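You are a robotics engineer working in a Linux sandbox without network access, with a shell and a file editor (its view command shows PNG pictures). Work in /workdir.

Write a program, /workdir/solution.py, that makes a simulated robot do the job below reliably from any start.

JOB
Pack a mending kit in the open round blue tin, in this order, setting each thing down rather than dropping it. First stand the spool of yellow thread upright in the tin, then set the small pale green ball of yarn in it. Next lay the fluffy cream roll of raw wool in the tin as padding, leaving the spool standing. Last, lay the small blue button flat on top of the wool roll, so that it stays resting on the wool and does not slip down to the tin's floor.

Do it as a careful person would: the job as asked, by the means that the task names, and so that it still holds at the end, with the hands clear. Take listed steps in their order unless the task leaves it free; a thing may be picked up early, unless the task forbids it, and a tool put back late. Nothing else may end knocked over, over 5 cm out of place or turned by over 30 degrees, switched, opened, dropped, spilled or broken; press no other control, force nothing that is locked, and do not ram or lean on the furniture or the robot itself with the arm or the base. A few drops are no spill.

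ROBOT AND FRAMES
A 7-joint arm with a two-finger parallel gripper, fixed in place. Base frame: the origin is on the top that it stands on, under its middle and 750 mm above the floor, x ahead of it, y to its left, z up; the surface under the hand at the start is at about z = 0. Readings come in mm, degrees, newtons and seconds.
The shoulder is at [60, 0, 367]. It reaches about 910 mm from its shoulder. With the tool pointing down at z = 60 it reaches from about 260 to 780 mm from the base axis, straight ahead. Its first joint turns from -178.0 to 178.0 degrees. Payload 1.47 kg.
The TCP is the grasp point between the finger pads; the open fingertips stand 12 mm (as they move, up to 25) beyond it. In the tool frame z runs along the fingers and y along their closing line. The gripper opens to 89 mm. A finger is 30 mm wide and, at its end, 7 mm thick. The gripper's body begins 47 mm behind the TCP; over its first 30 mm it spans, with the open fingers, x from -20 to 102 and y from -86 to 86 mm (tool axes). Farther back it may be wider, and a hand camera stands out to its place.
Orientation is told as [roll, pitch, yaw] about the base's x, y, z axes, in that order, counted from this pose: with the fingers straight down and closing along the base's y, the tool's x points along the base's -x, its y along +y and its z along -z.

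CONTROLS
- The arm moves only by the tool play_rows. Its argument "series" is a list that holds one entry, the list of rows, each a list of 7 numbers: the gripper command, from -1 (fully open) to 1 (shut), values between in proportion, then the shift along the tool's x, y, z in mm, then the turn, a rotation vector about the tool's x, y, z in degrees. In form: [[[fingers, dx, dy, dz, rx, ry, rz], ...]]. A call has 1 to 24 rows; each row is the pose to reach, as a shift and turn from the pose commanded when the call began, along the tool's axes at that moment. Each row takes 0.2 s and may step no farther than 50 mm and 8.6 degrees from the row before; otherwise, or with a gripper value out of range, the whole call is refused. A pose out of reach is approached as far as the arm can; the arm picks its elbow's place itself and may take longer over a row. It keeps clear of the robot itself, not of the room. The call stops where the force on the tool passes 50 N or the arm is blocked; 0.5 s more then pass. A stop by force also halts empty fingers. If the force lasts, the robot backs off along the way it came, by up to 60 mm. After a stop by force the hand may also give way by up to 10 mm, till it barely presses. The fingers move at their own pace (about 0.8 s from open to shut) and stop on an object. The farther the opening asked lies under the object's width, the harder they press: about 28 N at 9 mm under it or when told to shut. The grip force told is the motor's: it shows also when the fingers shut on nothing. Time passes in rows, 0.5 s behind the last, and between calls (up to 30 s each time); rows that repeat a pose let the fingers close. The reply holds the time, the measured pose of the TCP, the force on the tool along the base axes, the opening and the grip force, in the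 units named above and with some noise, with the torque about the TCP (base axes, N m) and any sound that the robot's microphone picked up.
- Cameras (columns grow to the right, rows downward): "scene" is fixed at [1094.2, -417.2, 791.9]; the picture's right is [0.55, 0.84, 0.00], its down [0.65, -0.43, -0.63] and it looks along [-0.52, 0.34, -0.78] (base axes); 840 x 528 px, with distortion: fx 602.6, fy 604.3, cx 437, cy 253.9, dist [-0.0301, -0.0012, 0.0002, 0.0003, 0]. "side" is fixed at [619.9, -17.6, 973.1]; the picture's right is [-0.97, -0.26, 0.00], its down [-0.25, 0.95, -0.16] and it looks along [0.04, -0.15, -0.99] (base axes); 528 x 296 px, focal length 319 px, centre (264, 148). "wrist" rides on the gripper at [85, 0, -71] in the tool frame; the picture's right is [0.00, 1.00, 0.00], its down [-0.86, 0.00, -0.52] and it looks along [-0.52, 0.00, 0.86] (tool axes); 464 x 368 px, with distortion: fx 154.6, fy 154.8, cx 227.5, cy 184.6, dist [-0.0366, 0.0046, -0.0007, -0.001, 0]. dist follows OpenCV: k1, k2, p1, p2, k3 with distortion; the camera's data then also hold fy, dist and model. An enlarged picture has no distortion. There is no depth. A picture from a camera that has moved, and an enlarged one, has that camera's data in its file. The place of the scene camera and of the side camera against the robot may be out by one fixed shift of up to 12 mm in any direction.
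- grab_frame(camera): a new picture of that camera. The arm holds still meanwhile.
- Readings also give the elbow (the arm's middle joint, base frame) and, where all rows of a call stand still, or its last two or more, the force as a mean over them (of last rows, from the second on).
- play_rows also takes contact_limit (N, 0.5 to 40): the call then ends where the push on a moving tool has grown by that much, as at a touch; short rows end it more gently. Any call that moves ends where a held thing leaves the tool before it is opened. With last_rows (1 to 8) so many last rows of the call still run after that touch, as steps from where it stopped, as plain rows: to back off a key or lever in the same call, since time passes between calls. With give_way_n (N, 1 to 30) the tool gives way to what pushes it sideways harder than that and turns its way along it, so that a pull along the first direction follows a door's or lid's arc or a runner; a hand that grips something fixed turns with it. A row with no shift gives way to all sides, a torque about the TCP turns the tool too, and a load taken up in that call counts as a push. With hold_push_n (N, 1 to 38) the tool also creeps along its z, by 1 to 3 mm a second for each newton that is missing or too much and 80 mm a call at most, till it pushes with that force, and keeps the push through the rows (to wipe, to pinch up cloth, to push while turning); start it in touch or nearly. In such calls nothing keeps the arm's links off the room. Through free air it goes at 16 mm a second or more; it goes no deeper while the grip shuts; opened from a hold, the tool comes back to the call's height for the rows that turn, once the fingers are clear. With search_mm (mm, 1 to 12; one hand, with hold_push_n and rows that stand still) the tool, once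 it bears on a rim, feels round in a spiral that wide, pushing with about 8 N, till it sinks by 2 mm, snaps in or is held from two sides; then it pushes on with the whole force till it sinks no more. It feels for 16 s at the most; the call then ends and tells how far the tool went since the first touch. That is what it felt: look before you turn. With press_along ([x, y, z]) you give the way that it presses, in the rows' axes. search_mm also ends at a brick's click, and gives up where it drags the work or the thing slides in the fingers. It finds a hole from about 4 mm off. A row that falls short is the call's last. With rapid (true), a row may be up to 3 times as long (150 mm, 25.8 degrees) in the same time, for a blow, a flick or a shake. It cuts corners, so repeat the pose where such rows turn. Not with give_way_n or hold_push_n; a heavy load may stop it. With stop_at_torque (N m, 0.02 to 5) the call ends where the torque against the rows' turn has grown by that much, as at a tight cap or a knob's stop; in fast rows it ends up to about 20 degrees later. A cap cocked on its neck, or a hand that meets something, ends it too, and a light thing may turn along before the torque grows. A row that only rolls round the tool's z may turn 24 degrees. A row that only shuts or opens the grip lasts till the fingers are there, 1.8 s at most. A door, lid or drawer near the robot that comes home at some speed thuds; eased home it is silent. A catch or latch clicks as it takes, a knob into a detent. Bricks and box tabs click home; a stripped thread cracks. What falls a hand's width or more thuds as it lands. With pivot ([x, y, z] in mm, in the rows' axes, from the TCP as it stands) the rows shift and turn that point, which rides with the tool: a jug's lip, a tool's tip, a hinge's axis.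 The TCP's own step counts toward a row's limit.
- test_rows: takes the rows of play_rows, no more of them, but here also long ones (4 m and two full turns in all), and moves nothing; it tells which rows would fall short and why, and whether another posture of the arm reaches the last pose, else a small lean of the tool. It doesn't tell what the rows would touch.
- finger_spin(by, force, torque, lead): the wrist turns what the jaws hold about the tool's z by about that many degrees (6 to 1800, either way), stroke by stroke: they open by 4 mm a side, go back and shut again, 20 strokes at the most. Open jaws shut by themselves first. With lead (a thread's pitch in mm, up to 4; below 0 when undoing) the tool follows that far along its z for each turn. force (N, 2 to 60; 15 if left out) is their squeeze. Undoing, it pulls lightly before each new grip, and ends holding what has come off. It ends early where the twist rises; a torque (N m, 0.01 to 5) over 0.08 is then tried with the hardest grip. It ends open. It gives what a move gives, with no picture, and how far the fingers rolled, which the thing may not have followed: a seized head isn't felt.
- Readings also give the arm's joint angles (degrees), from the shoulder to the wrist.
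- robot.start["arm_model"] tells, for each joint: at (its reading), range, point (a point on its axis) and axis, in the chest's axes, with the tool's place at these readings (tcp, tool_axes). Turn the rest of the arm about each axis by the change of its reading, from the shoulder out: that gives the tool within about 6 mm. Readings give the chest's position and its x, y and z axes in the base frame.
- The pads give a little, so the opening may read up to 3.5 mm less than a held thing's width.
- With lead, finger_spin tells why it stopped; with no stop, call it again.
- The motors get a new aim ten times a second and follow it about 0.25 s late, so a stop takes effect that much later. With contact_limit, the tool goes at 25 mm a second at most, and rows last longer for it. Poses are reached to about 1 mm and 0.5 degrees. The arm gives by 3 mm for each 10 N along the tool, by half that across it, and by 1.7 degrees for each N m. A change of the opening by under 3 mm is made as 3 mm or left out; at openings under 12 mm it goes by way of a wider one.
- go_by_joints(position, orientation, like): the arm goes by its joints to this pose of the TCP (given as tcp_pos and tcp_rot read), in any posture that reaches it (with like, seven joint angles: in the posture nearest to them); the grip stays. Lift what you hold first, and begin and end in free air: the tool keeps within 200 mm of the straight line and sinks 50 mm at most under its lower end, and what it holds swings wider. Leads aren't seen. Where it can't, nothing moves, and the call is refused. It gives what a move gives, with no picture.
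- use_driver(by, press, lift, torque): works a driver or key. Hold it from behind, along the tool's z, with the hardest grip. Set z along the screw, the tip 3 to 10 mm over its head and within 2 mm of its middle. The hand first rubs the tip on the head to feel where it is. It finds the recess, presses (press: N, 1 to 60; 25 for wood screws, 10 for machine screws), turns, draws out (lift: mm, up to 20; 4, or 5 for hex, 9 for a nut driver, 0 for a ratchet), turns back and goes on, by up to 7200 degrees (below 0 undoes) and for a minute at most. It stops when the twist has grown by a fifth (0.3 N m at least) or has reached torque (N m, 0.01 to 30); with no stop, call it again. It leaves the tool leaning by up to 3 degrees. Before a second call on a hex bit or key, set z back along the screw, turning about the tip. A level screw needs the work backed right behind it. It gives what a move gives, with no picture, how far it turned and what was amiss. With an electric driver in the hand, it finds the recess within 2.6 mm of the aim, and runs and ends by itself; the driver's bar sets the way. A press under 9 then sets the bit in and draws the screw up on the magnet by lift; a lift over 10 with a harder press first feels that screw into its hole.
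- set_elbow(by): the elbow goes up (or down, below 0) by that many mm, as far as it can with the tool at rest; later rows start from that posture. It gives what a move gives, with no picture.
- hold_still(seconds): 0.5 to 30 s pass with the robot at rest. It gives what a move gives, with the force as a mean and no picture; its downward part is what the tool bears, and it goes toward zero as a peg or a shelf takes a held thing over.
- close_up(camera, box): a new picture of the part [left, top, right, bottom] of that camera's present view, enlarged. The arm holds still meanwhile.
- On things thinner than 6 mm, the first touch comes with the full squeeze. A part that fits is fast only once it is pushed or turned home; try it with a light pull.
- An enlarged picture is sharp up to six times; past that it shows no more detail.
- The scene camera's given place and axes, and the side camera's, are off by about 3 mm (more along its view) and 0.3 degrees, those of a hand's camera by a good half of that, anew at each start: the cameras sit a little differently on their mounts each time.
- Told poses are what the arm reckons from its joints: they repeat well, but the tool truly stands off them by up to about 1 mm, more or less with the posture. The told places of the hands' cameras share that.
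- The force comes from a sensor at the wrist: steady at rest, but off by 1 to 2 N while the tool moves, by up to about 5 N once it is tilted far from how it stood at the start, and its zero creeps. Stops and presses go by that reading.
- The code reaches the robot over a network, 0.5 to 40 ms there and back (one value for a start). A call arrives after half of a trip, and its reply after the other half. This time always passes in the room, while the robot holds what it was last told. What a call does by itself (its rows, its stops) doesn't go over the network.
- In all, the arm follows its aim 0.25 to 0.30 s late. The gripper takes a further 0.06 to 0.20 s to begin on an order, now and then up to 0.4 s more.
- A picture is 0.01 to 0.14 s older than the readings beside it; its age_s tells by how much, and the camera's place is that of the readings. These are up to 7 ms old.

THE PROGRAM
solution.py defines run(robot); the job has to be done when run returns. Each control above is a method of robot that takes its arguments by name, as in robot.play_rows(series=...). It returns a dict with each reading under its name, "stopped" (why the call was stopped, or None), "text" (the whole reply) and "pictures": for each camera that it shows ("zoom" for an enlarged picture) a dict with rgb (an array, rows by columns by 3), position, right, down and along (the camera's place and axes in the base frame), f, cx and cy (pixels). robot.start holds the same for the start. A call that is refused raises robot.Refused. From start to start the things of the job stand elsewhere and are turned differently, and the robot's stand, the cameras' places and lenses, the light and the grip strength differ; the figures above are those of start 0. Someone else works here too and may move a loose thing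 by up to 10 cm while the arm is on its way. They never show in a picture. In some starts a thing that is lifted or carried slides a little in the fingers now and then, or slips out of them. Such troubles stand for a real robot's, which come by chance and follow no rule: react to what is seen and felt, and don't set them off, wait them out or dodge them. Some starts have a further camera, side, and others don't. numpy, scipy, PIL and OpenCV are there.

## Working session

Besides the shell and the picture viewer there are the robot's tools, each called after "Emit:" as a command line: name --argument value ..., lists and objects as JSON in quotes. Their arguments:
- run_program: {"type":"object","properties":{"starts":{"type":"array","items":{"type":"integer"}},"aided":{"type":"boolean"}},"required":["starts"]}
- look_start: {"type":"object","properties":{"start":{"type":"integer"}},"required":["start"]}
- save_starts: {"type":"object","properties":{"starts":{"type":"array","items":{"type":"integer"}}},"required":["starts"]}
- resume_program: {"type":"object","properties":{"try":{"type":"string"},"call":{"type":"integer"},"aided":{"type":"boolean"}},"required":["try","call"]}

Start 0 reads:
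time_s: 0.0
tcp_pos: [467.0, 30.6, 257.3]
tcp_rot: [0.0, 0.0, 0.0]
force: [0.0, 0.0, 0.0]
torque: [0.0, 0.0, 0.0]
finger_gap: 88.7
grip_force: 0.1
joint angles: [-89.3, 42.1, 102.2, 132.9, -45.7, 66.3, -140.6]
elbow: [114.0, -188.1, 592.1]
chest position: [-0.0, -0.1, 367.1]
chest axes: [[1.0, 0.0004, 0.0], [-0.0004, 1.0, 0.0], [0.0, 0.0, 1.0]]
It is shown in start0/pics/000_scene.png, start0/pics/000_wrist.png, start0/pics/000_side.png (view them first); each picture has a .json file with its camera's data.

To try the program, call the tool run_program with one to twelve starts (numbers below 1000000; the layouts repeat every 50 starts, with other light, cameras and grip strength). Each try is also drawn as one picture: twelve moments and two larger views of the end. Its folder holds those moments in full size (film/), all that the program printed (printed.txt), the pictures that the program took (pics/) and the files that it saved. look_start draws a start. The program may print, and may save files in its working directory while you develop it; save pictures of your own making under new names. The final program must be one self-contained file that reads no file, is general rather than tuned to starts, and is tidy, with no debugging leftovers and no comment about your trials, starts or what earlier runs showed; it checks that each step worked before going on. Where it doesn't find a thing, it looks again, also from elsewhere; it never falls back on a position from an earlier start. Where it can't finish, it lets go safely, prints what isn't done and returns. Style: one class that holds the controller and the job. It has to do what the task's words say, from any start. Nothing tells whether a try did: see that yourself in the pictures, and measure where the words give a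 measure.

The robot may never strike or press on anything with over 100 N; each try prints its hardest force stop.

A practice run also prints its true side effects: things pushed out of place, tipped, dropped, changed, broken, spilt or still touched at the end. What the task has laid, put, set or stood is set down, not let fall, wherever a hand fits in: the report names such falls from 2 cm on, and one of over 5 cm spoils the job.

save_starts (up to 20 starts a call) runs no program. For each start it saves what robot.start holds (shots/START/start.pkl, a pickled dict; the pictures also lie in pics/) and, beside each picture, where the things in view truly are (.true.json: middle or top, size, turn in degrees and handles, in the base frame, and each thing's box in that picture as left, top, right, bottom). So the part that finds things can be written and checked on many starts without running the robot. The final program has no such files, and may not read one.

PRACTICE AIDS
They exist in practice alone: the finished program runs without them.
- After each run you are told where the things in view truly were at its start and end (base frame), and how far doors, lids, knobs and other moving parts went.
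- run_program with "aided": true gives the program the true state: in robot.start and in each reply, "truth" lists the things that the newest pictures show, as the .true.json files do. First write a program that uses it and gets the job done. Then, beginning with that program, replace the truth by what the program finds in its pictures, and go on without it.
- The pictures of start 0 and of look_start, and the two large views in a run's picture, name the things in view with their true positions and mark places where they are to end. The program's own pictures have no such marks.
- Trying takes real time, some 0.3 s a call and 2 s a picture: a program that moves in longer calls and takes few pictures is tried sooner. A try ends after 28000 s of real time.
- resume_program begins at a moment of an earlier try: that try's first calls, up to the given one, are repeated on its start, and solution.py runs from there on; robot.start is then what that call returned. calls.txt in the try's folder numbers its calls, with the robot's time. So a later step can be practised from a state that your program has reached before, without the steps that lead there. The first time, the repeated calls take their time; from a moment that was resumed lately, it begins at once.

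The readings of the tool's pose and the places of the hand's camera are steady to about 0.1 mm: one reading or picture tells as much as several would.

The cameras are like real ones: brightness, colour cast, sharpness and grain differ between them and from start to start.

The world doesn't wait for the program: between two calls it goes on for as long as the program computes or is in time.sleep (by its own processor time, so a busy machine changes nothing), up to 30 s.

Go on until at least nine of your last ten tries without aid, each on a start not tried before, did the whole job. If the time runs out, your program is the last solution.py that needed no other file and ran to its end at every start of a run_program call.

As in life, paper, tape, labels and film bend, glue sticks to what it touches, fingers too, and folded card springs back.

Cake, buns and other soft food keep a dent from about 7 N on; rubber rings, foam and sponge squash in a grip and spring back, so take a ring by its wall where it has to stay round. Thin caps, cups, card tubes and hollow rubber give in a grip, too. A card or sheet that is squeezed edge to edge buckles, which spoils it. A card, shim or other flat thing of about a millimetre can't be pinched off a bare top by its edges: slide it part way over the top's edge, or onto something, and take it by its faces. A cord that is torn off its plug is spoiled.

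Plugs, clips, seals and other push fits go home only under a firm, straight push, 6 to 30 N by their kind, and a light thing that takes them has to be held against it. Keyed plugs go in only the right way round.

```bash
cd /workdir; ls -laR . | head -50; cat start0/pics/*.json; nproc; python3 -V; pip list 2>/dev/null
```

```text
.:
total 16
drwxr-xr-x  4 agent agent 4096 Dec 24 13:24 .
drwxr-xr-x 22 root  root  4096 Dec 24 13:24 ..
drwxr-xr-x  2 agent agent 4096 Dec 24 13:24 pics
drwxr-xr-x  3 agent agent 4096 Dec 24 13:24 start0

./pics:
total 8
drwxr-xr-x 2 agent agent 4096 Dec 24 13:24 .
drwxr-xr-x 4 agent agent 4096 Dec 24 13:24 ..

./start0:
total 12
drwxr-xr-x 3 agent agent 4096 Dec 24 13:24 .
drwxr-xr-x 4 agent agent 4096 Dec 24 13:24 ..
drwxr-xr-x 2 agent agent 4096 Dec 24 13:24 pics

./start0/pics:
total 1232
drwxr-xr-x 2 agent agent   4096 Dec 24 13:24 .
drwxr-xr-x 3 agent agent   4096 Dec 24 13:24 ..
-rw-r--r-- 1 agent agent    274 Jan  1  1970 000_scene.json
-rw-r--r-- 1 agent agent 654588 Jan  1  1970 000_scene.png
-rw-r--r-- 1 agent agent    196 Jan  1  1970 000_side.json
-rw-r--r-- 1 agent agent 285634 Jan  1  1970 000_side.png
-rw-r--r-- 1 agent agent    271 Jan  1  1970 000_wrist.json
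-rw-r--r-- 1 agent agent 298494 Jan  1  1970 000_wrist.png
{"position": [1094.2, -417.2, 791.9], "right": [0.5465, 0.8375, 0.0], "down": [0.6531, -0.4262, -0.626], "along": [-0.5242, 0.3421, -0.7798], "f": 602.6, "cx": 437.0, "cy": 253.9, "fy": 604.3, "dist": [-0.0301, -0.0012, 0.0002, 0.0003, 0], "model": "radial", "age_s": 0.042}{"position": [619.9, -17.6, 973.1], "right": [-0.9667, -0.2558, 0.0], "down": [-0.2527, 0.9548, -0.1567], "along": [0.0401, -0.1515, -0.9876], "f": 318.9, "cx": 264.0, "cy": 148.0, "age_s": 0.053}{"position": [382.0, 30.9, 327.1], "right": [-0.0005, 1.0, -0.0002], "down": [0.8556, 0.0005, 0.5178], "along": [0.5178, 0.0002, -0.8556], "f": 154.6, "cx": 227.5, "cy": 184.6, "fy": 154.8, "dist": [-0.0366, 0.0046, -0.0007, -0.001, 0], "model": "radial", "age_s": 0.039}2
Python 3.13.15
```

View /workdir/start0/pics/000_scene.png

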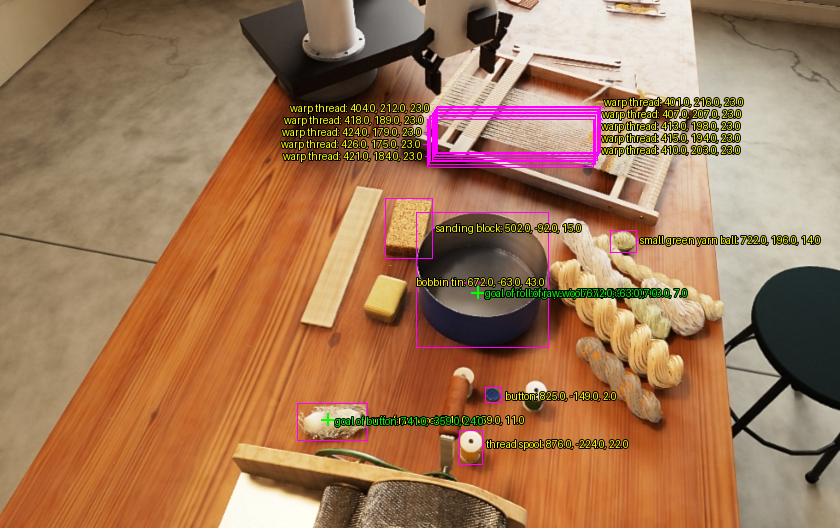

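View /workdir/start0/pics/000_wrist.png

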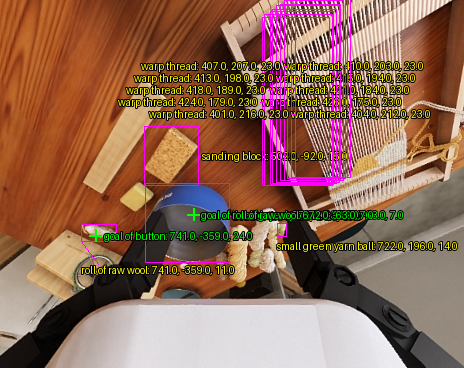

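View /workdir/start0/pics/000_side.png

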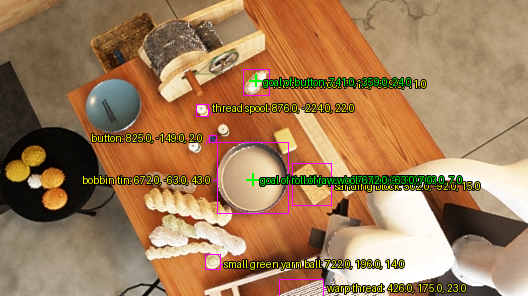

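Emit:
save_starts --starts '[0,1,2,3,4,5,6,7,8,9,10,11,12,13,14,15,16,17,18,19]'

```text
shots/0: start.pkl, pics/000_scene.true.json, pics/000_wrist.true.json, pics/000_side.true.json
shots/1: start.pkl, pics/000_scene.true.json, pics/000_wrist.true.json, pics/000_side.true.json
shots/2: start.pkl, pics/000_scene.true.json, pics/000_wrist.true.json, pics/000_side.true.json
shots/3: start.pkl, pics/000_scene.true.json, pics/000_wrist.true.json, pics/000_side.true.json
shots/4: start.pkl, pics/000_scene.true.json, pics/000_wrist.true.json, pics/000_side.true.json
shots/5: start.pkl, pics/000_scene.true.json, pics/000_wrist.true.json, pics/000_side.true.json
shots/6: start.pkl, pics/000_scene.true.json, pics/000_wrist.true.json, pics/000_side.true.json
shots/7: start.pkl, pics/000_scene.true.json, pics/000_wrist.true.json, pics/000_side.true.json
shots/8: start.pkl, pics/000_scene.true.json, pics/000_wrist.true.json, pics/000_side.true.json
shots/9: start.pkl, pics/000_scene.true.json, pics/000_wrist.true.json, pics/000_side.true.json
shots/10: start.pkl, pics/000_scene.true.json, pics/000_wrist.true.json, pics/000_side.true.json
shots/11: start.pkl, pics/000_scene.true.json, pics/000_wrist.true.json, pics/000_side.true.json
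shots/12: start.pkl, pics/000_scene.true.json, pics/000_wrist.true.json, pics/000_side.true.json
shots/13: start.pkl, pics/000_scene.true.json, pics/000_wrist.true.json, pics/000_side.true.json
shots/14: start.pkl, pics/000_scene.true.json, pics/000_wrist.true.json, pics/000_side.true.json
shots/15: start.pkl, pics/000_scene.true.json, pics/000_wrist.true.json, pics/000_side.true.json
shots/16: start.pkl, pics/000_scene.true.json, pics/000_wrist.true.json, pics/000_side.true.json
shots/17: start.pkl, pics/000_scene.true.json, pics/000_wrist.true.json, pics/000_side.true.json
shots/18: start.pkl, pics/000_scene.true.json, pics/000_wrist.true.json, pics/000_side.true.json
shots/19: start.pkl, pics/000_scene.true.json, pics/000_wrist.true.json, pics/000_side.true.json
```

```bash
cd /workdir; ls -R shots/0; cat shots/0/pics/000_scene.true.json; echo; python3 -c "
import pickle
s=pickle.load(open('shots/0/start.pkl','rb'))
for k,v in s.items():
    if k!='pictures': print(k,':',v)
for k,v in s['pictures'].items():
    print(k,{a:(b if a!='rgb' else b.shape) for a,b in v.items()})
"; python3 -c "import cv2,scipy,numpy,PIL;print(cv2.__version__,scipy.__version__,numpy.__version__,PIL.__version__)"; python3 -c "import sklearn"; python3 -c "import torch"; python3 -c "import matplotlib"; free -g; which gcc g++
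```

```text
shots/0:
pics
start.pkl

shots/0/pics:
000_scene.json
000_scene.png
000_scene.true.json
000_side.json
000_side.png
000_side.true.json
000_wrist.json
000_wrist.png
000_wrist.true.json
{"time_s": 0.0, "things": [{"name": "thread spool", "centre": [876.0, -224.0, 22.0], "size": [28.0, 28.0, 43.0], "yaw": -80.0, "tilt": 0, "foot_top_z": [0.0, 43.0], "box": [459, 430, 482, 464]}, {"name": "bobbin tin", "centre": [672.0, -63.0, 43.0], "size": [196.0, 196.0, 85.0], "yaw": -45.0, "tilt": 0, "foot_top_z": [0.0, 85.0], "box": [416, 212, 548, 347]}, {"name": "small green yarn ball", "centre": [722.0, 196.0, 14.0], "corners": [[733.0, 212.0, 14.0], [706.0, 203.0, 12.0], [714.0, 180.0, 16.0], [738.0, 187.0, 9.0]], "top_z": 29.0, "box": [610, 230, 636, 252]}, {"name": "roll of raw wool", "centre": [741.0, -359.0, 11.0], "size": [84.0, 39.0, 21.0], "yaw": -116.0, "tilt": 0, "foot_top_z": [0.0, 21.0], "box": [297, 403, 367, 440]}, {"name": "button", "centre": [825.0, -149.0, 2.0], "size": [22.0, 21.0, 4.0], "yaw": -158.0, "tilt": 0, "foot_top_z": [0.0, 4.0], "box": [485, 387, 501, 402]}, {"name": "sanding block", "centre": [502.0, -92.0, 15.0], "size": [110.0, 62.0, 30.0], "yaw": -41.0, "tilt": 0, "foot_top_z": [0.0, 30.0], "box": [385, 198, 432, 258]}, {"name": "warp thread", "centre": [426.0, 175.0, 23.0], "corners": [[567.0, 270.0, 24.0], [286.0, 81.0, 24.0], [286.0, 81.0, 24.0], [567.0, 270.0, 24.0]], "top_z": 24.0, "box": [427, 119, 593, 167]}, {"name": "warp thread", "centre": [424.0, 179.0, 23.0], "corners": [[564.0, 274.0, 24.0], [284.0, 85.0, 24.0], [284.0, 85.0, 24.0], [564.0, 274.0, 24.0]], "top_z": 24.0, "box": [428, 119, 594, 164]}, {"name": "warp thread", "centre": [421.0, 184.0, 23.0], "corners": [[561.0, 278.0, 24.0], [280.0, 90.0, 24.0], [280.0, 90.0, 24.0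], [561.0, 278.0, 24.0]], "top_z": 24.0, "box": [429, 116, 595, 164]}, {"name": "warp thread", "centre": [418.0, 189.0, 23.0], "corners": [[559.0, 283.0, 24.0], [278.0, 94.0, 24.0], [278.0, 94.0, 24.0], [559.0, 283.0, 24.0]], "top_z": 24.0, "box": [430, 115, 595, 161]}, {"name": "warp thread", "centre": [415.0, 194.0, 23.0], "corners": [[556.0, 287.0, 24.0], [274.0, 100.0, 24.0], [274.0, 100.0, 24.0], [556.0, 287.0, 24.0]], "top_z": 24.0, "box": [432, 113, 597, 160]}, {"name": "warp thread", "centre": [413.0, 198.0, 23.0], "corners": [[553.0, 292.0, 24.0], [272.0, 104.0, 24.0], [272.0, 104.0, 24.0], [553.0, 292.0, 24.0]], "top_z": 24.0, "box": [433, 112, 597, 158]}, {"name": "warp thread", "centre": [410.0, 203.0, 23.0], "corners": [[551.0, 296.0, 24.0], [269.0, 110.0, 24.0], [269.0, 110.0, 24.0], [551.0, 296.0, 24.0]], "top_z": 24.0, "box": [434, 110, 597, 156]}, {"name": "warp thread", "centre": [407.0, 207.0, 23.0], "corners": [[548.0, 301.0, 24.0], [266.0, 113.0, 24.0], [266.0, 113.0, 24.0], [548.0, 301.0, 24.0]], "top_z": 24.0, "box": [435, 109, 598, 155]}, {"name": "warp thread", "centre": [404.0, 212.0, 23.0], "corners": [[545.0, 305.0, 24.0], [263.0, 119.0, 24.0], [263.0, 119.0, 24.0], [545.0, 305.0, 24.0]], "top_z": 24.0, "box": [436, 107, 599, 153]}, {"name": "warp thread", "centre": [401.0, 216.0, 23.0], "corners": [[542.0, 309.0, 24.0], [261.0, 123.0, 24.0], [261.0, 123.0, 24.0], [542.0, 309.0, 24.0]], "top_z": 24.0, "box": [437, 106, 600, 152]}]}
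stopped : None
text : time_s: 0.0
tcp_pos: [467.0, 30.6, 257.3]
tcp_rot: [0.0, 0.0, 0.0]
force: [0.0, 0.0, 0.0]
torque: [0.0, 0.0, 0.0]
finger_gap: 88.7
grip_force: 0.1
joint angles: [-89.3, 42.1, 102.2, 132.9, -45.7, 66.3, -140.6]
elbow: [114.0, -188.1, 592.1]
chest position: [-0.0, -0.1, 367.1]
chest axes: [[1.0, 0.0004, 0.0], [-0.0004, 1.0, 0.0], [0.0, 0.0, 1.0]]
time_s : 0.0
tcp_pos : [467.0, 30.6, 257.3]
tcp_rot : [0.0, 0.0, 0.0]
force : [0.0, 0.0, 0.0]
torque : [0.0, 0.0, 0.0]
finger_gap : 88.7
grip_force : 0.1
joint angles : [-89.3, 42.1, 102.2, 132.9, -45.7, 66.3, -140.6]
elbow : [114.0, -188.1, 592.1]
chest position : [-0.0, -0.1, 367.1]
chest axes : [[1.0, 0.0004, 0.0], [-0.0004, 1.0, 0.0], [0.0, 0.0, 1.0]]
arm_model : {'at': [-89.25, 42.14, 102.21, 132.93, -45.74, 66.34, -140.62], 'range': [[-175.0, 175.0], [-116.0, 118.0], [-175.0, 175.0], [-3.0, 181.0], [-175.0, 175.0], [-95.0, 178.0], [-175.0, 175.0]], 'point': [[60.0, 0.0, 0.0], [60.0, 0.0, 0.0], [62.6, -196.6, 217.3], [113.8, -187.7, 224.8], [408.3, -17.8, 136.9], [408.3, -17.8, 136.9], [467.0, 30.4, 39.9]], 'axis': [[0.0, 0.0, 1.0], [0.9999, 0.013, 0.0], [0.0088, -0.6708, 0.7416], [-0.2209, 0.722, 0.6557], [0.7081, 0.581, -0.4012], [-0.6344, 0.773, -0.0004], [0.0003, -0.0002, -1.0]], 'slides': [False, False, False, False, False, False, False], 'tcp': [467.1, 30.4, -109.9], 'tool_axes': [[-1.0, 0.0, -0.0003], [0.0, 1.0, -0.0002], [0.0003, -0.0002, -1.0]]}
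scene {'position': array([1094.2, -417.2,  791.9]), 'right': array([0.5465, 0.8375, 0.    ]), 'down': array([ 0.6531, -0.4262, -0.626 ]), 'along': array([-0.5242,  0.3421, -0.7798]), 'f': 602.6, 'cx': 437.0, 'cy': 253.9, 'fy': 604.3, 'dist': array([-0.0301, -0.0012,  0.0002,  0.0003,  0.    ]), 'model': 'radial', 'age_s': 0.042, 'rgb': (528, 840, 3)}
wrist {'position': array([382. ,  30.9, 327.1]), 'right': array([-5.e-04,  1.e+00, -2.e-04]), 'down': array([8.556e-01, 5.000e-04, 5.178e-01]), 'along': array([ 5.178e-01,  2.000e-04, -8.556e-01]), 'f': 154.6, 'cx': 227.5, 'cy': 184.6, 'fy': 154.8, 'dist': array([-0.0366,  0.0046, -0.0007, -0.001 ,  0.    ]), 'model': 'radial', 'age_s': 0.039, 'rgb': (368, 464, 3)}
side {'position': array([619.9, -17.6, 973.1]), 'right': array([-0.9667, -0.2558,  0.    ]), 'down': array([-0.2527,  0.9548, -0.1567]), 'along': array([ 0.0401, -0.1515, -0.9876]), 'f': 318.9, 'cx': 264.0, 'cy': 148.0, 'age_s': 0.053, 'rgb': (296, 528, 3)}
4.12.0 1.16.1 2.3.5 12.3.0
               total        used        free      shared  buff/cache   available
Mem:               3           0           3           0           0           3
Swap:              0           0           0Traceback (most recent call last):
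  File "<string>", line 1, in <module>
    import sklearn
ModuleNotFoundError: No module named 'sklearn'
Traceback (most recent call last):
  File "<string>", line 1, in <module>
    import torch
ModuleNotFoundError: No module named 'torch'
Traceback (most recent call last):
  File "<string>", line 1, in <module>
    import matplotlib
ModuleNotFoundError: No module named 'matplotlib'
which: no gcc in (/usr/local/sbin:/usr/local/bin:/usr/sbin:/usr/bin:/sbin:/bin)
which: no g++ in (/usr/local/sbin:/usr/local/bin:/usr/sbin:/usr/bin:/sbin:/bin)
```

```bash
cd /workdir; mkdir -p dev; cat > dev/summ.py <<'E'
import pickle,json,sys,glob,os,numpy as np
for n in sorted(int(x) for x in os.listdir('shots')):
    s=pickle.load(open(f'shots/{n}/start.pkl','rb'))
    th={}
    for f in glob.glob(f'shots/{n}/pics/*.true.json'):
        for t in json.load(open(f))['things']:
            th[t['name']]=t
    print(n,s['tcp_pos'],s['tcp_rot'],list(s['pictures']),s['pictures']['scene']['position'],s['pictures']['scene']['f'], s['pictures'].get('side',{}).get('position'))
    for k,t in th.items():
        if k=='warp thread':continue
        c=t['centre']
        print('    ',k,c,'r=%d'%np.hypot(c[0],c[1]),t.get('size'),t.get('yaw'),t.get('tilt'),t.get('top_z'))
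E
python3 dev/summ.py
```

```text
0 [467.0, 30.6, 257.3] [0.0, 0.0, 0.0] ['scene', 'wrist', 'side'] [1094.2 -417.2  791.9] 602.6 [619.9 -17.6 973.1]
     thread spool [876.0, -224.0, 22.0] r=904 [28.0, 28.0, 43.0] -80.0 0 None
     bobbin tin [672.0, -63.0, 43.0] r=674 [196.0, 196.0, 85.0] -45.0 0 None
     small green yarn ball [722.0, 196.0, 14.0] r=748 None None None 29.0
     roll of raw wool [741.0, -359.0, 11.0] r=823 [84.0, 39.0, 21.0] -116.0 0 None
     button [825.0, -149.0, 2.0] r=838 [22.0, 21.0, 4.0] -158.0 0 None
     sanding block [502.0, -92.0, 15.0] r=510 [110.0, 62.0, 30.0] -41.0 0 None
1 [517.9, 54.3, 336.1] [0.0, 0.1, -0.1] ['scene', 'wrist', 'side'] [1000.2   61.7  796. ] 673.1 [ 338.7  315.5 1002. ]
     thread spool [717.0, 469.0, 22.0] r=856 [28.0, 28.0, 43.0] 94.0 0 None
     bobbin tin [470.0, 430.0, 43.0] r=637 [196.0, 196.0, 85.0] 0.0 0 None
     small green yarn ball [322.0, 649.0, 14.0] r=724 None None None 29.0
     roll of raw wool [666.0, 320.0, 11.0] r=738 [84.0, 39.0, 21.0] 42.0 0 None
     button [674.0, 163.0, 2.0] r=693 [22.0, 21.0, 4.0] 75.0 0 None
     wide shed stick [435.0, 195.0, 4.0] r=476 [300.0, 50.0, 8.0] 0.0 0 None
     waxing sponge [520.0, 290.0, 14.0] r=595 None None None 28.0
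     sanding block [370.0, 290.0, 15.0] r=470 [110.0, 62.0, 30.0] 4.0 0 None
2 [453.5, 94.0, 290.0] [0.0, 0.0, 0.0] ['scene', 'wrist', 'side'] [1098.7   20.8  702.1] 704.6 [449.3 220.9 984.6]
     thread spool [718.0, 485.0, 22.0] r=866 [28.0, 28.0, 43.0] 40.0 0 None
     bobbin tin [520.0, 430.0, 43.0] r=674 [196.0, 196.0, 85.0] 0.0 0 None
     small green yarn ball [372.0, 649.0, 14.0] r=748 None None None 29.0
     roll of raw wool [755.0, 369.0, 11.0] r=840 [84.0, 39.0, 21.0] -175.0 0 None
     button [691.0, 207.0, 2.0] r=721 [22.0, 21.0, 4.0] -48.0 0 None
     wide shed stick [485.0, 195.0, 4.0] r=522 [300.0, 50.0, 8.0] 0.0 0 None
     sanding block [420.0, 290.0, 15.0] r=510 [110.0, 62.0, 30.0] 4.0 0 None
     waxing sponge [570.0, 290.0, 14.0] r=639 None None None 28.0
3 [215.0, 360.2, 268.0] [-0.1, 0.0, 0.2] ['scene', 'wrist', 'side'] [ 564.8 -199.7  806. ] 704.6 [674.5 578.4 951.3]
     thread spool [716.0, 471.0, 22.0] r=857 [28.0, 28.0, 43.0] -74.0 0 None
     bobbin tin [470.0, 430.0, 43.0] r=637 [196.0, 196.0, 85.0] 0.0 0 None
     small green yarn ball [322.0, 649.0, 14.0] r=724 None None None 29.0
     roll of raw wool [719.0, 240.0, 11.0] r=757 [84.0, 39.0, 21.0] -27.0 0 None
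     button [671.0, 171.0, 2.0] r=692 [22.0, 21.0, 4.0] -125.0 0 None
4 [286.3, 232.8, 256.3] [-0.1, 0.2, -0.2] ['scene', 'wrist', 'side'] [999.8 541.6 822.2] 605.6 [453.3 346.6 994.8]
     thread spool [752.0, 482.0, 22.0] r=893 [28.0, 28.0, 43.0] 83.0 0 None
     bobbin tin [520.0, 430.0, 43.0] r=674 [196.0, 196.0, 85.0] 0.0 0 None
     small green yarn ball [372.0, 649.0, 14.0] r=748 None None None 29.0
     roll of raw wool [750.0, 184.0, 11.0] r=772 [84.0, 39.0, 21.0] 81.0 0 None
     button [640.0, 274.0, 2.0] r=696 [22.0, 21.0, 4.0] -133.0 0 None
     sanding block [420.0, 290.0, 15.0] r=510 [110.0, 62.0, 30.0] 4.0 0 None
     wide shed stick [485.0, 195.0, 4.0] r=522 [300.0, 50.0, 8.0] 0.0 0 None
5 [98.9, 385.5, 303.8] [0.0, 0.0, 0.0] ['scene', 'wrist', 'side'] [829.7 792.9 713.3] 595.1 [620.9 196.7 960.5]
     thread spool [692.0, 485.0, 22.0] r=845 [28.0, 28.0, 43.0] -138.0 0 None
     bobbin tin [470.0, 430.0, 43.0] r=637 [196.0, 196.0, 85.0] 0.0 0 None
     small green yarn ball [322.0, 649.0, 14.0] r=724 None None None 29.0
     roll of raw wool [714.0, 395.0, 11.0] r=815 [84.0, 39.0, 21.0] -69.0 0 None
     button [629.0, 159.0, 2.0] r=648 [22.0, 21.0, 4.0] -41.0 0 None
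6 [405.4, 128.1, 265.2] [-0.1, 0.0, 0.1] ['scene', 'wrist', 'side'] [906.1 614.8 807.4] 604.9 [258.1 634.  914.2]
     thread spool [590.0, 435.0, 22.0] r=733 [28.0, 28.0, 43.0] 0.0 0 None
     bobbin tin [420.0, 430.0, 43.0] r=601 [196.0, 196.0, 85.0] 0.0 0 None
     small green yarn ball [272.0, 649.0, 14.0] r=703 None None None 29.0
     roll of raw wool [598.0, 300.0, 11.0] r=669 [84.0, 39.0, 21.0] 74.0 0 None
     button [679.0, 426.0, 2.0] r=801 [22.0, 21.0, 4.0] 167.0 0 None
     wide shed stick [385.0, 195.0, 4.0] r=431 [300.0, 50.0, 8.0] 0.0 0 None
     waxing sponge [470.0, 290.0, 14.0] r=552 None None None 28.0
     sanding block [320.0, 290.0, 15.0] r=431 [110.0, 62.0, 30.0] 4.0 0 None
7 [462.7, 7.5, 288.1] [0.0, 0.0, 0.0] ['scene', 'wrist', 'side'] [737.7 808.  847.3] 628.9 [ 446.3  203.9 1017.3]
     thread spool [706.0, 473.0, 22.0] r=849 [28.0, 28.0, 43.0] -152.0 0 None
     bobbin tin [470.0, 430.0, 43.0] r=637 [196.0, 196.0, 85.0] 0.0 0 None
     small green yarn ball [322.0, 649.0, 14.0] r=724 None None None 29.0
     roll of raw wool [724.0, 353.0, 11.0] r=805 [84.0, 39.0, 21.0] -166.0 0 None
     button [616.0, 198.0, 2.0] r=647 [22.0, 21.0, 4.0] 54.0 0 None
     wide shed stick [435.0, 195.0, 4.0] r=476 [300.0, 50.0, 8.0] 0.0 0 None
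     waxing sponge [520.0, 290.0, 14.0] r=595 None None None 28.0
     sanding block [370.0, 290.0, 15.0] r=470 [110.0, 62.0, 30.0] 4.0 0 None
8 [224.4, 448.1, 332.9] [0.0, 0.0, 0.0] ['scene', 'wrist', 'side'] [434.1 890.6 805.1] 549.2 [597.3  80.8 967.9]
     thread spool [657.0, 457.0, 22.0] r=800 [28.0, 28.0, 43.0] 156.0 0 None
     bobbin tin [420.0, 430.0, 43.0] r=601 [196.0, 196.0, 85.0] 0.0 0 None
     small green yarn ball [272.0, 649.0, 14.0] r=703 None None None 29.0
     roll of raw wool [654.0, 172.0, 11.0] r=676 [84.0, 39.0, 21.0] -96.0 0 None
     button [417.0, 251.0, 2.0] r=486 [22.0, 21.0, 4.0] 54.0 0 None
     white skein [318.0, 597.0, 19.0] r=676 None None None 40.0
9 [277.3, 270.3, 284.5] [0.0, 0.0, 0.0] ['scene', 'wrist', 'side'] [435.7 882.9 816.8] 540.3 [ 554.7  163.8 1009.3]
     thread spool [665.0, 487.0, 22.0] r=824 [28.0, 28.0, 43.0] -58.0 0 None
     bobbin tin [420.0, 430.0, 43.0] r=601 [196.0, 196.0, 85.0] 0.0 0 None
     small green yarn ball [272.0, 649.0, 14.0] r=703 None None None 29.0
     roll of raw wool [590.0, 152.0, 11.0] r=609 [84.0, 39.0, 21.0] 70.0 0 None
     button [590.0, 339.0, 2.0] r=680 [22.0, 21.0, 4.0] -20.0 0 None
     sanding block [320.0, 290.0, 15.0] r=431 [110.0, 62.0, 30.0] 4.0 0 None
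     wide shed stick [385.0, 195.0, 4.0] r=431 [300.0, 50.0, 8.0] 0.0 0 None
     waxing sponge [470.0, 290.0, 14.0] r=552 None None None 28.0
10 [462.6, 2.8, 276.0] [0.0, 0.0, 0.0] ['scene', 'wrist', 'side'] [ 15.8 479.9 851.2] 622.0 [621.2 537.2 988.2]
     thread spool [722.0, 472.0, 22.0] r=862 [28.0, 28.0, 43.0] 63.0 0 None
     bobbin tin [470.0, 430.0, 43.0] r=637 [196.0, 196.0, 85.0] 0.0 0 None
     small green yarn ball [322.0, 649.0, 14.0] r=724 None None None 29.0
     roll of raw wool [657.0, 319.0, 11.0] r=730 [84.0, 39.0, 21.0] 20.0 0 None
     button [457.0, 298.0, 2.0] r=545 [22.0, 21.0, 4.0] 140.0 0 None
     wide shed stick [435.0, 195.0, 4.0] r=476 [300.0, 50.0, 8.0] 0.0 0 None
     waxing sponge [520.0, 290.0, 14.0] r=595 None None None 28.0
     sanding block [370.0, 290.0, 15.0] r=470 [110.0, 62.0, 30.0] 4.0 0 None
11 [491.7, 208.4, 253.1] [0.0, 0.0, 0.0] ['scene', 'wrist', 'side'] [-233.1  485.9  668.8] 704.6 [475.9 646.1 967.5]
     thread spool [640.0, 535.0, 22.0] r=834 [28.0, 28.0, 43.0] 80.0 0 None
     bobbin tin [470.0, 430.0, 43.0] r=637 [196.0, 196.0, 85.0] 0.0 0 None
     small green yarn ball [322.0, 649.0, 14.0] r=724 None None None 29.0
     roll of raw wool [640.0, 211.0, 11.0] r=673 [84.0, 39.0, 21.0] 57.0 0 None
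     button [714.0, 227.0, 2.0] r=749 [22.0, 21.0, 4.0] -103.0 0 None
     waxing sponge [520.0, 290.0, 14.0] r=595 None None None 28.0
     wide shed stick [435.0, 195.0, 4.0] r=476 [300.0, 50.0, 8.0] 0.0 0 None
     sanding block [370.0, 290.0, 15.0] r=470 [110.0, 62.0, 30.0] 4.0 0 None
     licker-in roller [878.0, 336.0, 79.0] r=940 None None None None
12 [208.1, 417.4, 257.2] [0.0, 0.0, 0.1] ['scene', 'wrist', 'side'] [845.4  -8.4 764.4] 685.3 [ 614.1  774.2 1249.8]
     thread spool [670.0, 469.0, 22.0] r=817 [28.0, 28.0, 43.0] 119.0 0 None
     bobbin tin [420.0, 430.0, 43.0] r=601 [196.0, 196.0, 85.0] 0.0 0 None
     small green yarn ball [272.0, 649.0, 14.0] r=703 None None None 29.0
     roll of raw wool [567.0, 318.0, 11.0] r=650 [84.0, 39.0, 21.0] 108.0 0 None
     button [671.0, 262.0, 2.0] r=720 [22.0, 21.0, 4.0] 163.0 0 None
     sanding block [320.0, 290.0, 15.0] r=431 [110.0, 62.0, 30.0] 4.0 0 None
13 [298.1, 431.7, 344.1] [0.0, 0.0, 0.0] ['scene', 'wrist', 'side'] [ 575.9 -123.8  832.3] 704.6 [ 451.7  203.3 1340.4]
     thread spool [618.0, 485.0, 22.0] r=785 [28.0, 28.0, 43.0] 40.0 0 None
     bobbin tin [420.0, 430.0, 43.0] r=601 [196.0, 196.0, 85.0] 0.0 0 None
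     small green yarn ball [272.0, 649.0, 14.0] r=703 None None None 29.0
     roll of raw wool [659.0, 243.0, 11.0] r=702 [84.0, 39.0, 21.0] -13.0 0 None
     button [672.0, 448.0, 2.0] r=807 [22.0, 21.0, 4.0] 49.0 0 None
     sanding block [320.0, 290.0, 15.0] r=431 [110.0, 62.0, 30.0] 4.0 0 None
     white skein [318.0, 597.0, 19.0] r=676 None None None 40.0
     waxing sponge [470.0, 290.0, 14.0] r=552 None None None 28.0
     thick straw skein [444.0, 633.0, 27.0] r=773 None None None 55.0
14 [463.3, -5.2, 331.9] [0.0, 0.0, 0.1] ['scene', 'wrist', 'side'] [847.7 705.9 822.4] 628.4 [ 328.1  304.2 1017. ]
     thread spool [632.0, 484.0, 22.0] r=796 [28.0, 28.0, 43.0] 68.0 0 None
     bobbin tin [420.0, 430.0, 43.0] r=601 [196.0, 196.0, 85.0] 0.0 0 None
     small green yarn ball [272.0, 649.0, 14.0] r=703 None None None 29.0
     roll of raw wool [643.0, 355.0, 11.0] r=734 [84.0, 39.0, 21.0] -106.0 0 None
     button [659.0, 274.0, 2.0] r=713 [22.0, 21.0, 4.0] 90.0 0 None
     wide shed stick [385.0, 195.0, 4.0] r=431 [300.0, 50.0, 8.0] 0.0 0 None
     waxing sponge [470.0, 290.0, 14.0] r=552 None None None 28.0
15 [374.9, 292.9, 255.6] [0.0, 0.0, 0.0] ['scene', 'wrist', 'side'] [ 735.2 -128.9  683.7] 704.6 [ 245.   467.1 1275.8]
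     thread spool [640.0, 435.0, 22.0] r=773 [28.0, 28.0, 43.0] 0.0 0 None
     bobbin tin [470.0, 430.0, 43.0] r=637 [196.0, 196.0, 85.0] 0.0 0 None
     small green yarn ball [322.0, 649.0, 14.0] r=724 None None None 29.0
     roll of raw wool [676.0, 344.0, 11.0] r=758 [84.0, 39.0, 21.0] -3.0 0 None
     button [608.0, 477.0, 2.0] r=772 [22.0, 21.0, 4.0] 73.0 0 None
     sanding block [370.0, 290.0, 15.0] r=470 [110.0, 62.0, 30.0] 4.0 0 None
     wide shed stick [435.0, 195.0, 4.0] r=476 [300.0, 50.0, 8.0] 0.0 0 None
     waxing sponge [520.0, 290.0, 14.0] r=595 None None None 28.0
     white skein [368.0, 597.0, 19.0] r=701 None None None 40.0
16 [445.7, 293.7, 284.8] [0.0, 0.0, 0.0] ['scene', 'wrist', 'side'] [-16.  573.9 801.4] 595.3 [570.9 341.3 973.3]
     thread spool [590.0, 535.0, 22.0] r=796 [28.0, 28.0, 43.0] 80.0 0 None
     bobbin tin [420.0, 430.0, 43.0] r=601 [196.0, 196.0, 85.0] 0.0 0 None
     small green yarn ball [272.0, 649.0, 14.0] r=703 None None None 29.0
     roll of raw wool [631.0, 354.0, 11.0] r=723 [84.0, 39.0, 21.0] 91.0 0 None
     button [628.0, 272.0, 2.0] r=684 [22.0, 21.0, 4.0] 46.0 0 None
     waxing sponge [470.0, 290.0, 14.0] r=552 None None None 28.0
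     sanding block [320.0, 290.0, 15.0] r=431 [110.0, 62.0, 30.0] 4.0 0 None
     wide shed stick [385.0, 195.0, 4.0] r=431 [300.0, 50.0, 8.0] 0.0 0 None
     white skein [318.0, 597.0, 19.0] r=676 None None None 40.0
     thick straw skein [444.0, 633.0, 27.0] r=773 None None None 55.0
     licker-in roller [828.0, 336.0, 79.0] r=893 None None None None
     small red skein [413.0, 639.0, 8.0] r=760 None None None 17.0
17 [499.2, -17.6, 241.9] [0.0, -0.1, 0.1] ['scene', 'wrist', 'side'] [1120.6  -85.7  648.4] 704.6 [ 325.6  349.4 1016.8]
     thread spool [705.0, 476.0, 22.0] r=850 [28.0, 28.0, 43.0] 100.0 0 None
     bobbin tin [470.0, 430.0, 43.0] r=637 [196.0, 196.0, 85.0] 0.0 0 None
     small green yarn ball [322.0, 649.0, 14.0] r=724 None None None 29.0
     roll of raw wool [726.0, 380.0, 11.0] r=819 [84.0, 39.0, 21.0] -169.0 0 None
     button [674.0, 238.0, 2.0] r=714 [22.0, 21.0, 4.0] 10.0 0 None
     wide shed stick [435.0, 195.0, 4.0] r=476 [300.0, 50.0, 8.0] 0.0 0 None
     waxing sponge [520.0, 290.0, 14.0] r=595 None None None 28.0
     sanding block [370.0, 290.0, 15.0] r=470 [110.0, 62.0, 30.0] 4.0 0 None
18 [486.9, 219.8, 281.1] [0.0, -0.1, -0.1] ['scene', 'wrist', 'side'] [ 53.8 571.4 844.7] 583.2 [695.3 387.  977.9]
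     thread spool [640.0, 535.0, 22.0] r=834 [28.0, 28.0, 43.0] 80.0 0 None
     bobbin tin [470.0, 430.0, 43.0] r=637 [196.0, 196.0, 85.0] 0.0 0 None
     small green yarn ball [322.0, 649.0, 14.0] r=724 None None None 29.0
     roll of raw wool [657.0, 271.0, 11.0] r=710 [84.0, 39.0, 21.0] 40.0 0 None
     button [634.0, 179.0, 2.0] r=658 [22.0, 21.0, 4.0] 161.0 0 None
     waxing sponge [520.0, 290.0, 14.0] r=595 None None None 28.0
     wide shed stick [435.0, 195.0, 4.0] r=476 [300.0, 50.0, 8.0] 0.0 0 None
     sanding block [370.0, 290.0, 15.0] r=470 [110.0, 62.0, 30.0] 4.0 0 None
19 [182.3, 417.0, 311.6] [0.0, 0.0, 0.0] ['scene', 'wrist', 'side'] [962.8 500.3 792.5] 567.7 [205.4 478.3 964.9]
     thread spool [668.0, 485.0, 22.0] r=825 [28.0, 28.0, 43.0] 40.0 0 None
     bobbin tin [470.0, 430.0, 43.0] r=637 [196.0, 196.0, 85.0] 0.0 0 None
     small green yarn ball [322.0, 649.0, 14.0] r=724 None None None 29.0
     roll of raw wool [676.0, 347.0, 11.0] r=759 [84.0, 39.0, 21.0] -179.0 0 None
     button [705.0, 286.0, 2.0] r=760 [22.0, 21.0, 4.0] 39.0 0 None
```

```bash
cd /workdir; cat > dev/mont.py <<'E'
import sys,cv2,numpy as np
out=sys.argv[1]; cols=int(sys.argv[2]); sc=float(sys.argv[3]); fs=sys.argv[4:]
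ims=[cv2.imread(f) for f in fs]
ims=[cv2.resize(i,None,fx=sc,fy=sc,interpolation=cv2.INTER_AREA if sc<1 else cv2.INTER_CUBIC) for i in ims]
h=max(i.shape[0] for i in ims);w=max(i.shape[1] for i in ims)
rows=(len(ims)+cols-1)//cols
M=np.zeros((rows*h,cols*w,3),np.uint8)
for k,i in enumerate(ims):
    M[k//cols*h:k//cols*h+i.shape[0],k%cols*w:k%cols*w+i.shape[1]]=i
cv2.imwrite(out,M)
E
python3 dev/mont.py dev/m1.png 2 1 shots/{0,1,2,3,4,5}/pics/000_scene.png
```

```text
(no output)
```

View /workdir/dev/m1.png

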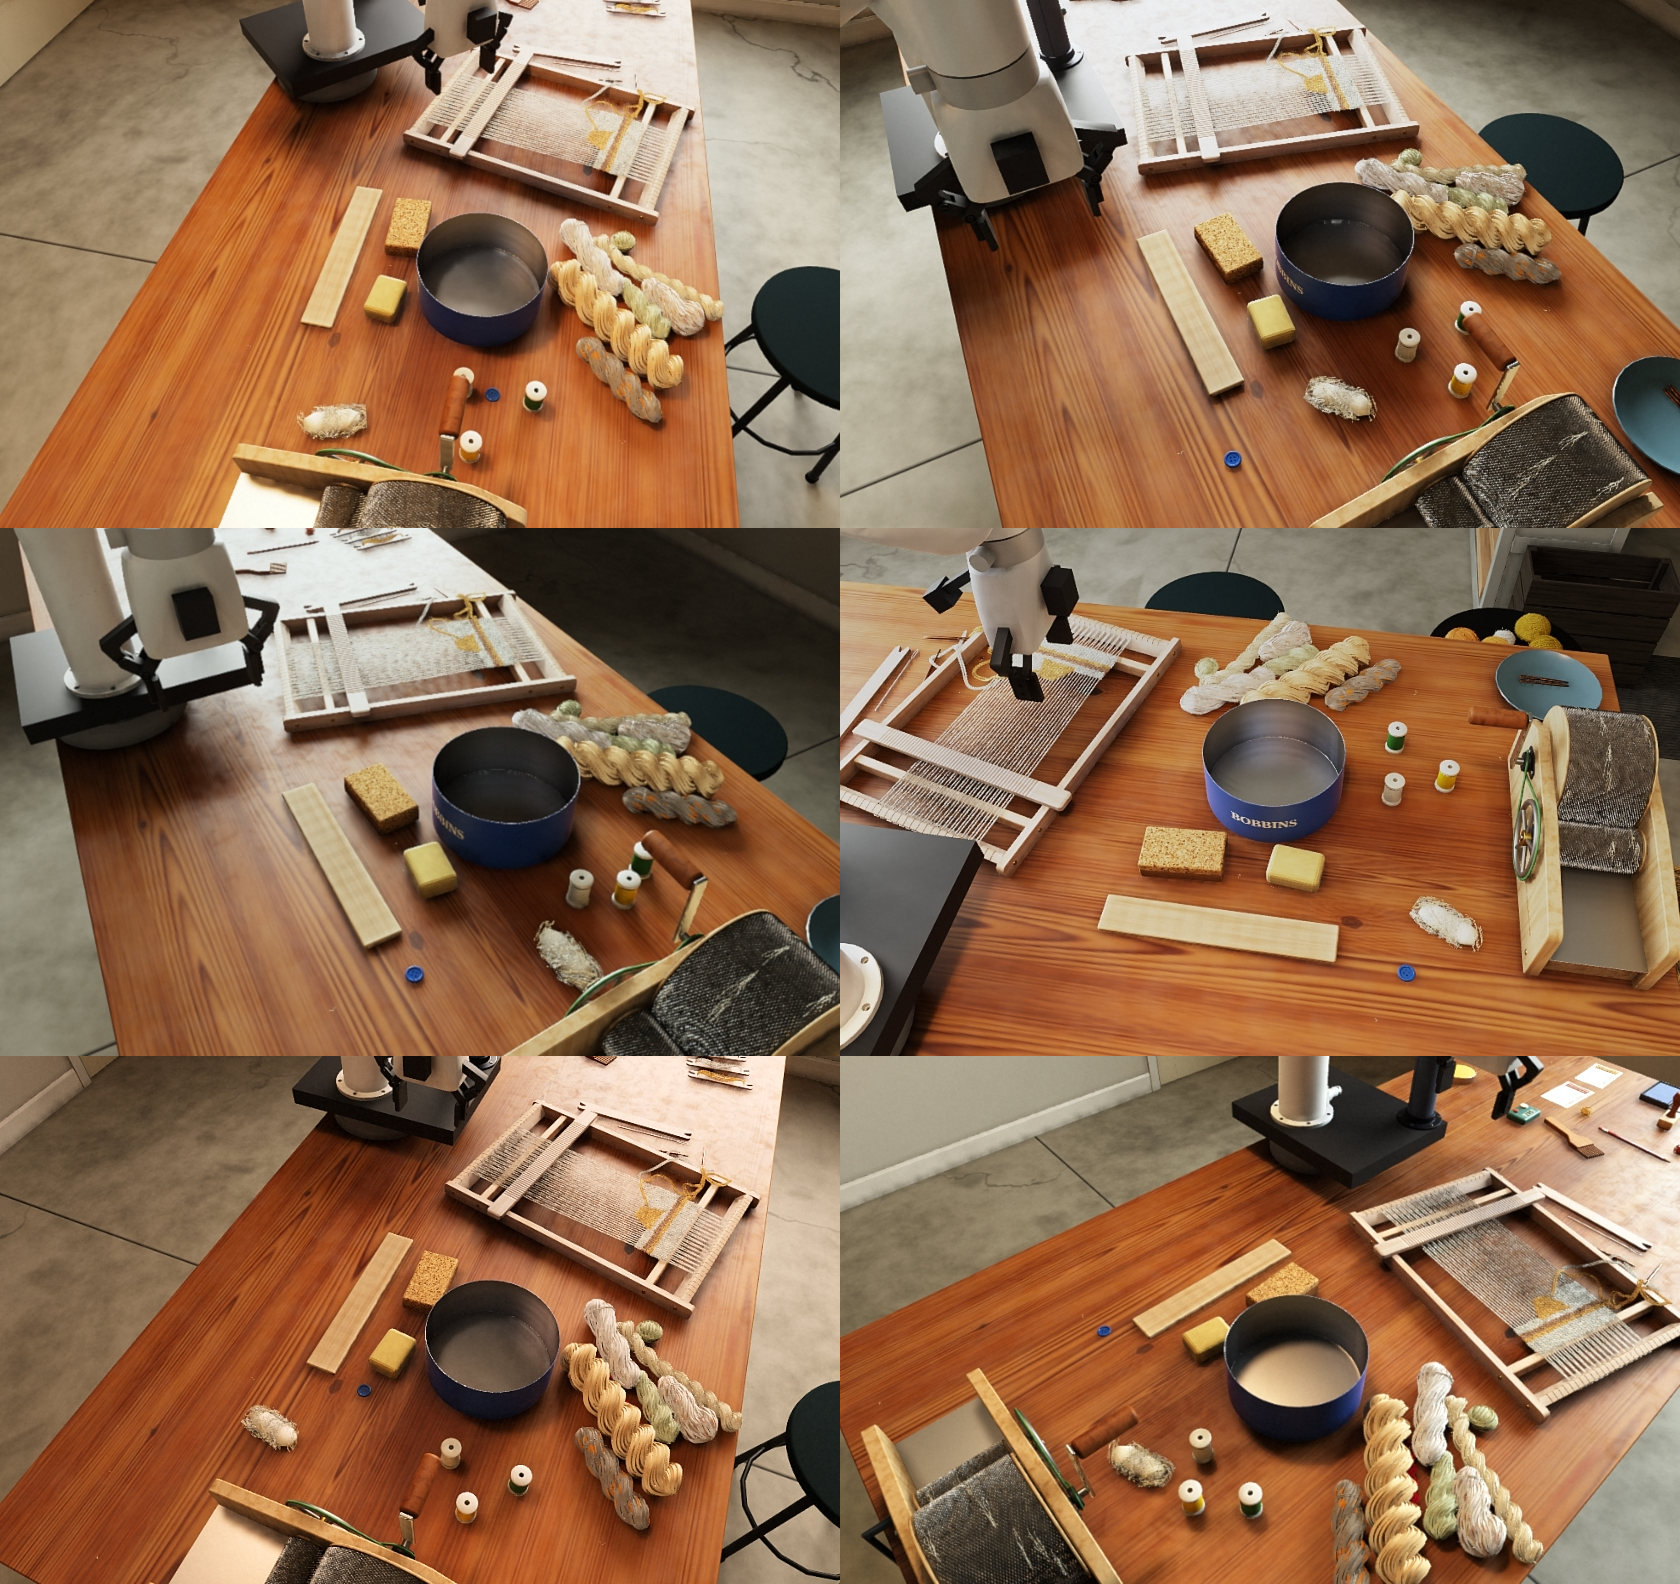

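Emit:
save_starts --starts '[20,21,22,23,24,25,26,27,28,29,30,31,32,33,34,35,36,37,38,39]'

```text
shots/20: start.pkl, pics/000_scene.true.json, pics/000_wrist.true.json, pics/000_side.true.json
shots/21: start.pkl, pics/000_scene.true.json, pics/000_wrist.true.json, pics/000_side.true.json
shots/22: start.pkl, pics/000_scene.true.json, pics/000_wrist.true.json, pics/000_side.true.json
shots/23: start.pkl, pics/000_scene.true.json, pics/000_wrist.true.json, pics/000_side.true.json
shots/24: start.pkl, pics/000_scene.true.json, pics/000_wrist.true.json, pics/000_side.true.json
shots/25: start.pkl, pics/000_scene.true.json, pics/000_wrist.true.json, pics/000_side.true.json
shots/26: start.pkl, pics/000_scene.true.json, pics/000_wrist.true.json, pics/000_side.true.json
shots/27: start.pkl, pics/000_scene.true.json, pics/000_wrist.true.json, pics/000_side.true.json
shots/28: start.pkl, pics/000_scene.true.json, pics/000_wrist.true.json, pics/000_side.true.json
shots/29: start.pkl, pics/000_scene.true.json, pics/000_wrist.true.json, pics/000_side.true.json
shots/30: start.pkl, pics/000_scene.true.json, pics/000_wrist.true.json, pics/000_side.true.json
shots/31: start.pkl, pics/000_scene.true.json, pics/000_wrist.true.json, pics/000_side.true.json
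shots/32: start.pkl, pics/000_scene.true.json, pics/000_wrist.true.json, pics/000_side.true.json
shots/33: start.pkl, pics/000_scene.true.json, pics/000_wrist.true.json, pics/000_side.true.json
shots/34: start.pkl, pics/000_scene.true.json, pics/000_wrist.true.json, pics/000_side.true.json
shots/35: start.pkl, pics/000_scene.true.json, pics/000_wrist.true.json, pics/000_side.true.json
shots/36: start.pkl, pics/000_scene.true.json, pics/000_wrist.true.json, pics/000_side.true.json
shots/37: start.pkl, pics/000_scene.true.json, pics/000_wrist.true.json, pics/000_side.true.json
shots/38: start.pkl, pics/000_scene.true.json, pics/000_wrist.true.json, pics/000_side.true.json
shots/39: start.pkl, pics/000_scene.true.json, pics/000_wrist.true.json, pics/000_side.true.json
```

```bash
cd /workdir; python3 dev/mont.py dev/m1.png 2 1 shots/{6,7,8,9,10,11}/pics/000_scene.png; python3 dev/mont.py dev/m2.png 2 1 shots/{12,13,14,15,16,17}/pics/000_scene.png
```

```text
(no output)
```

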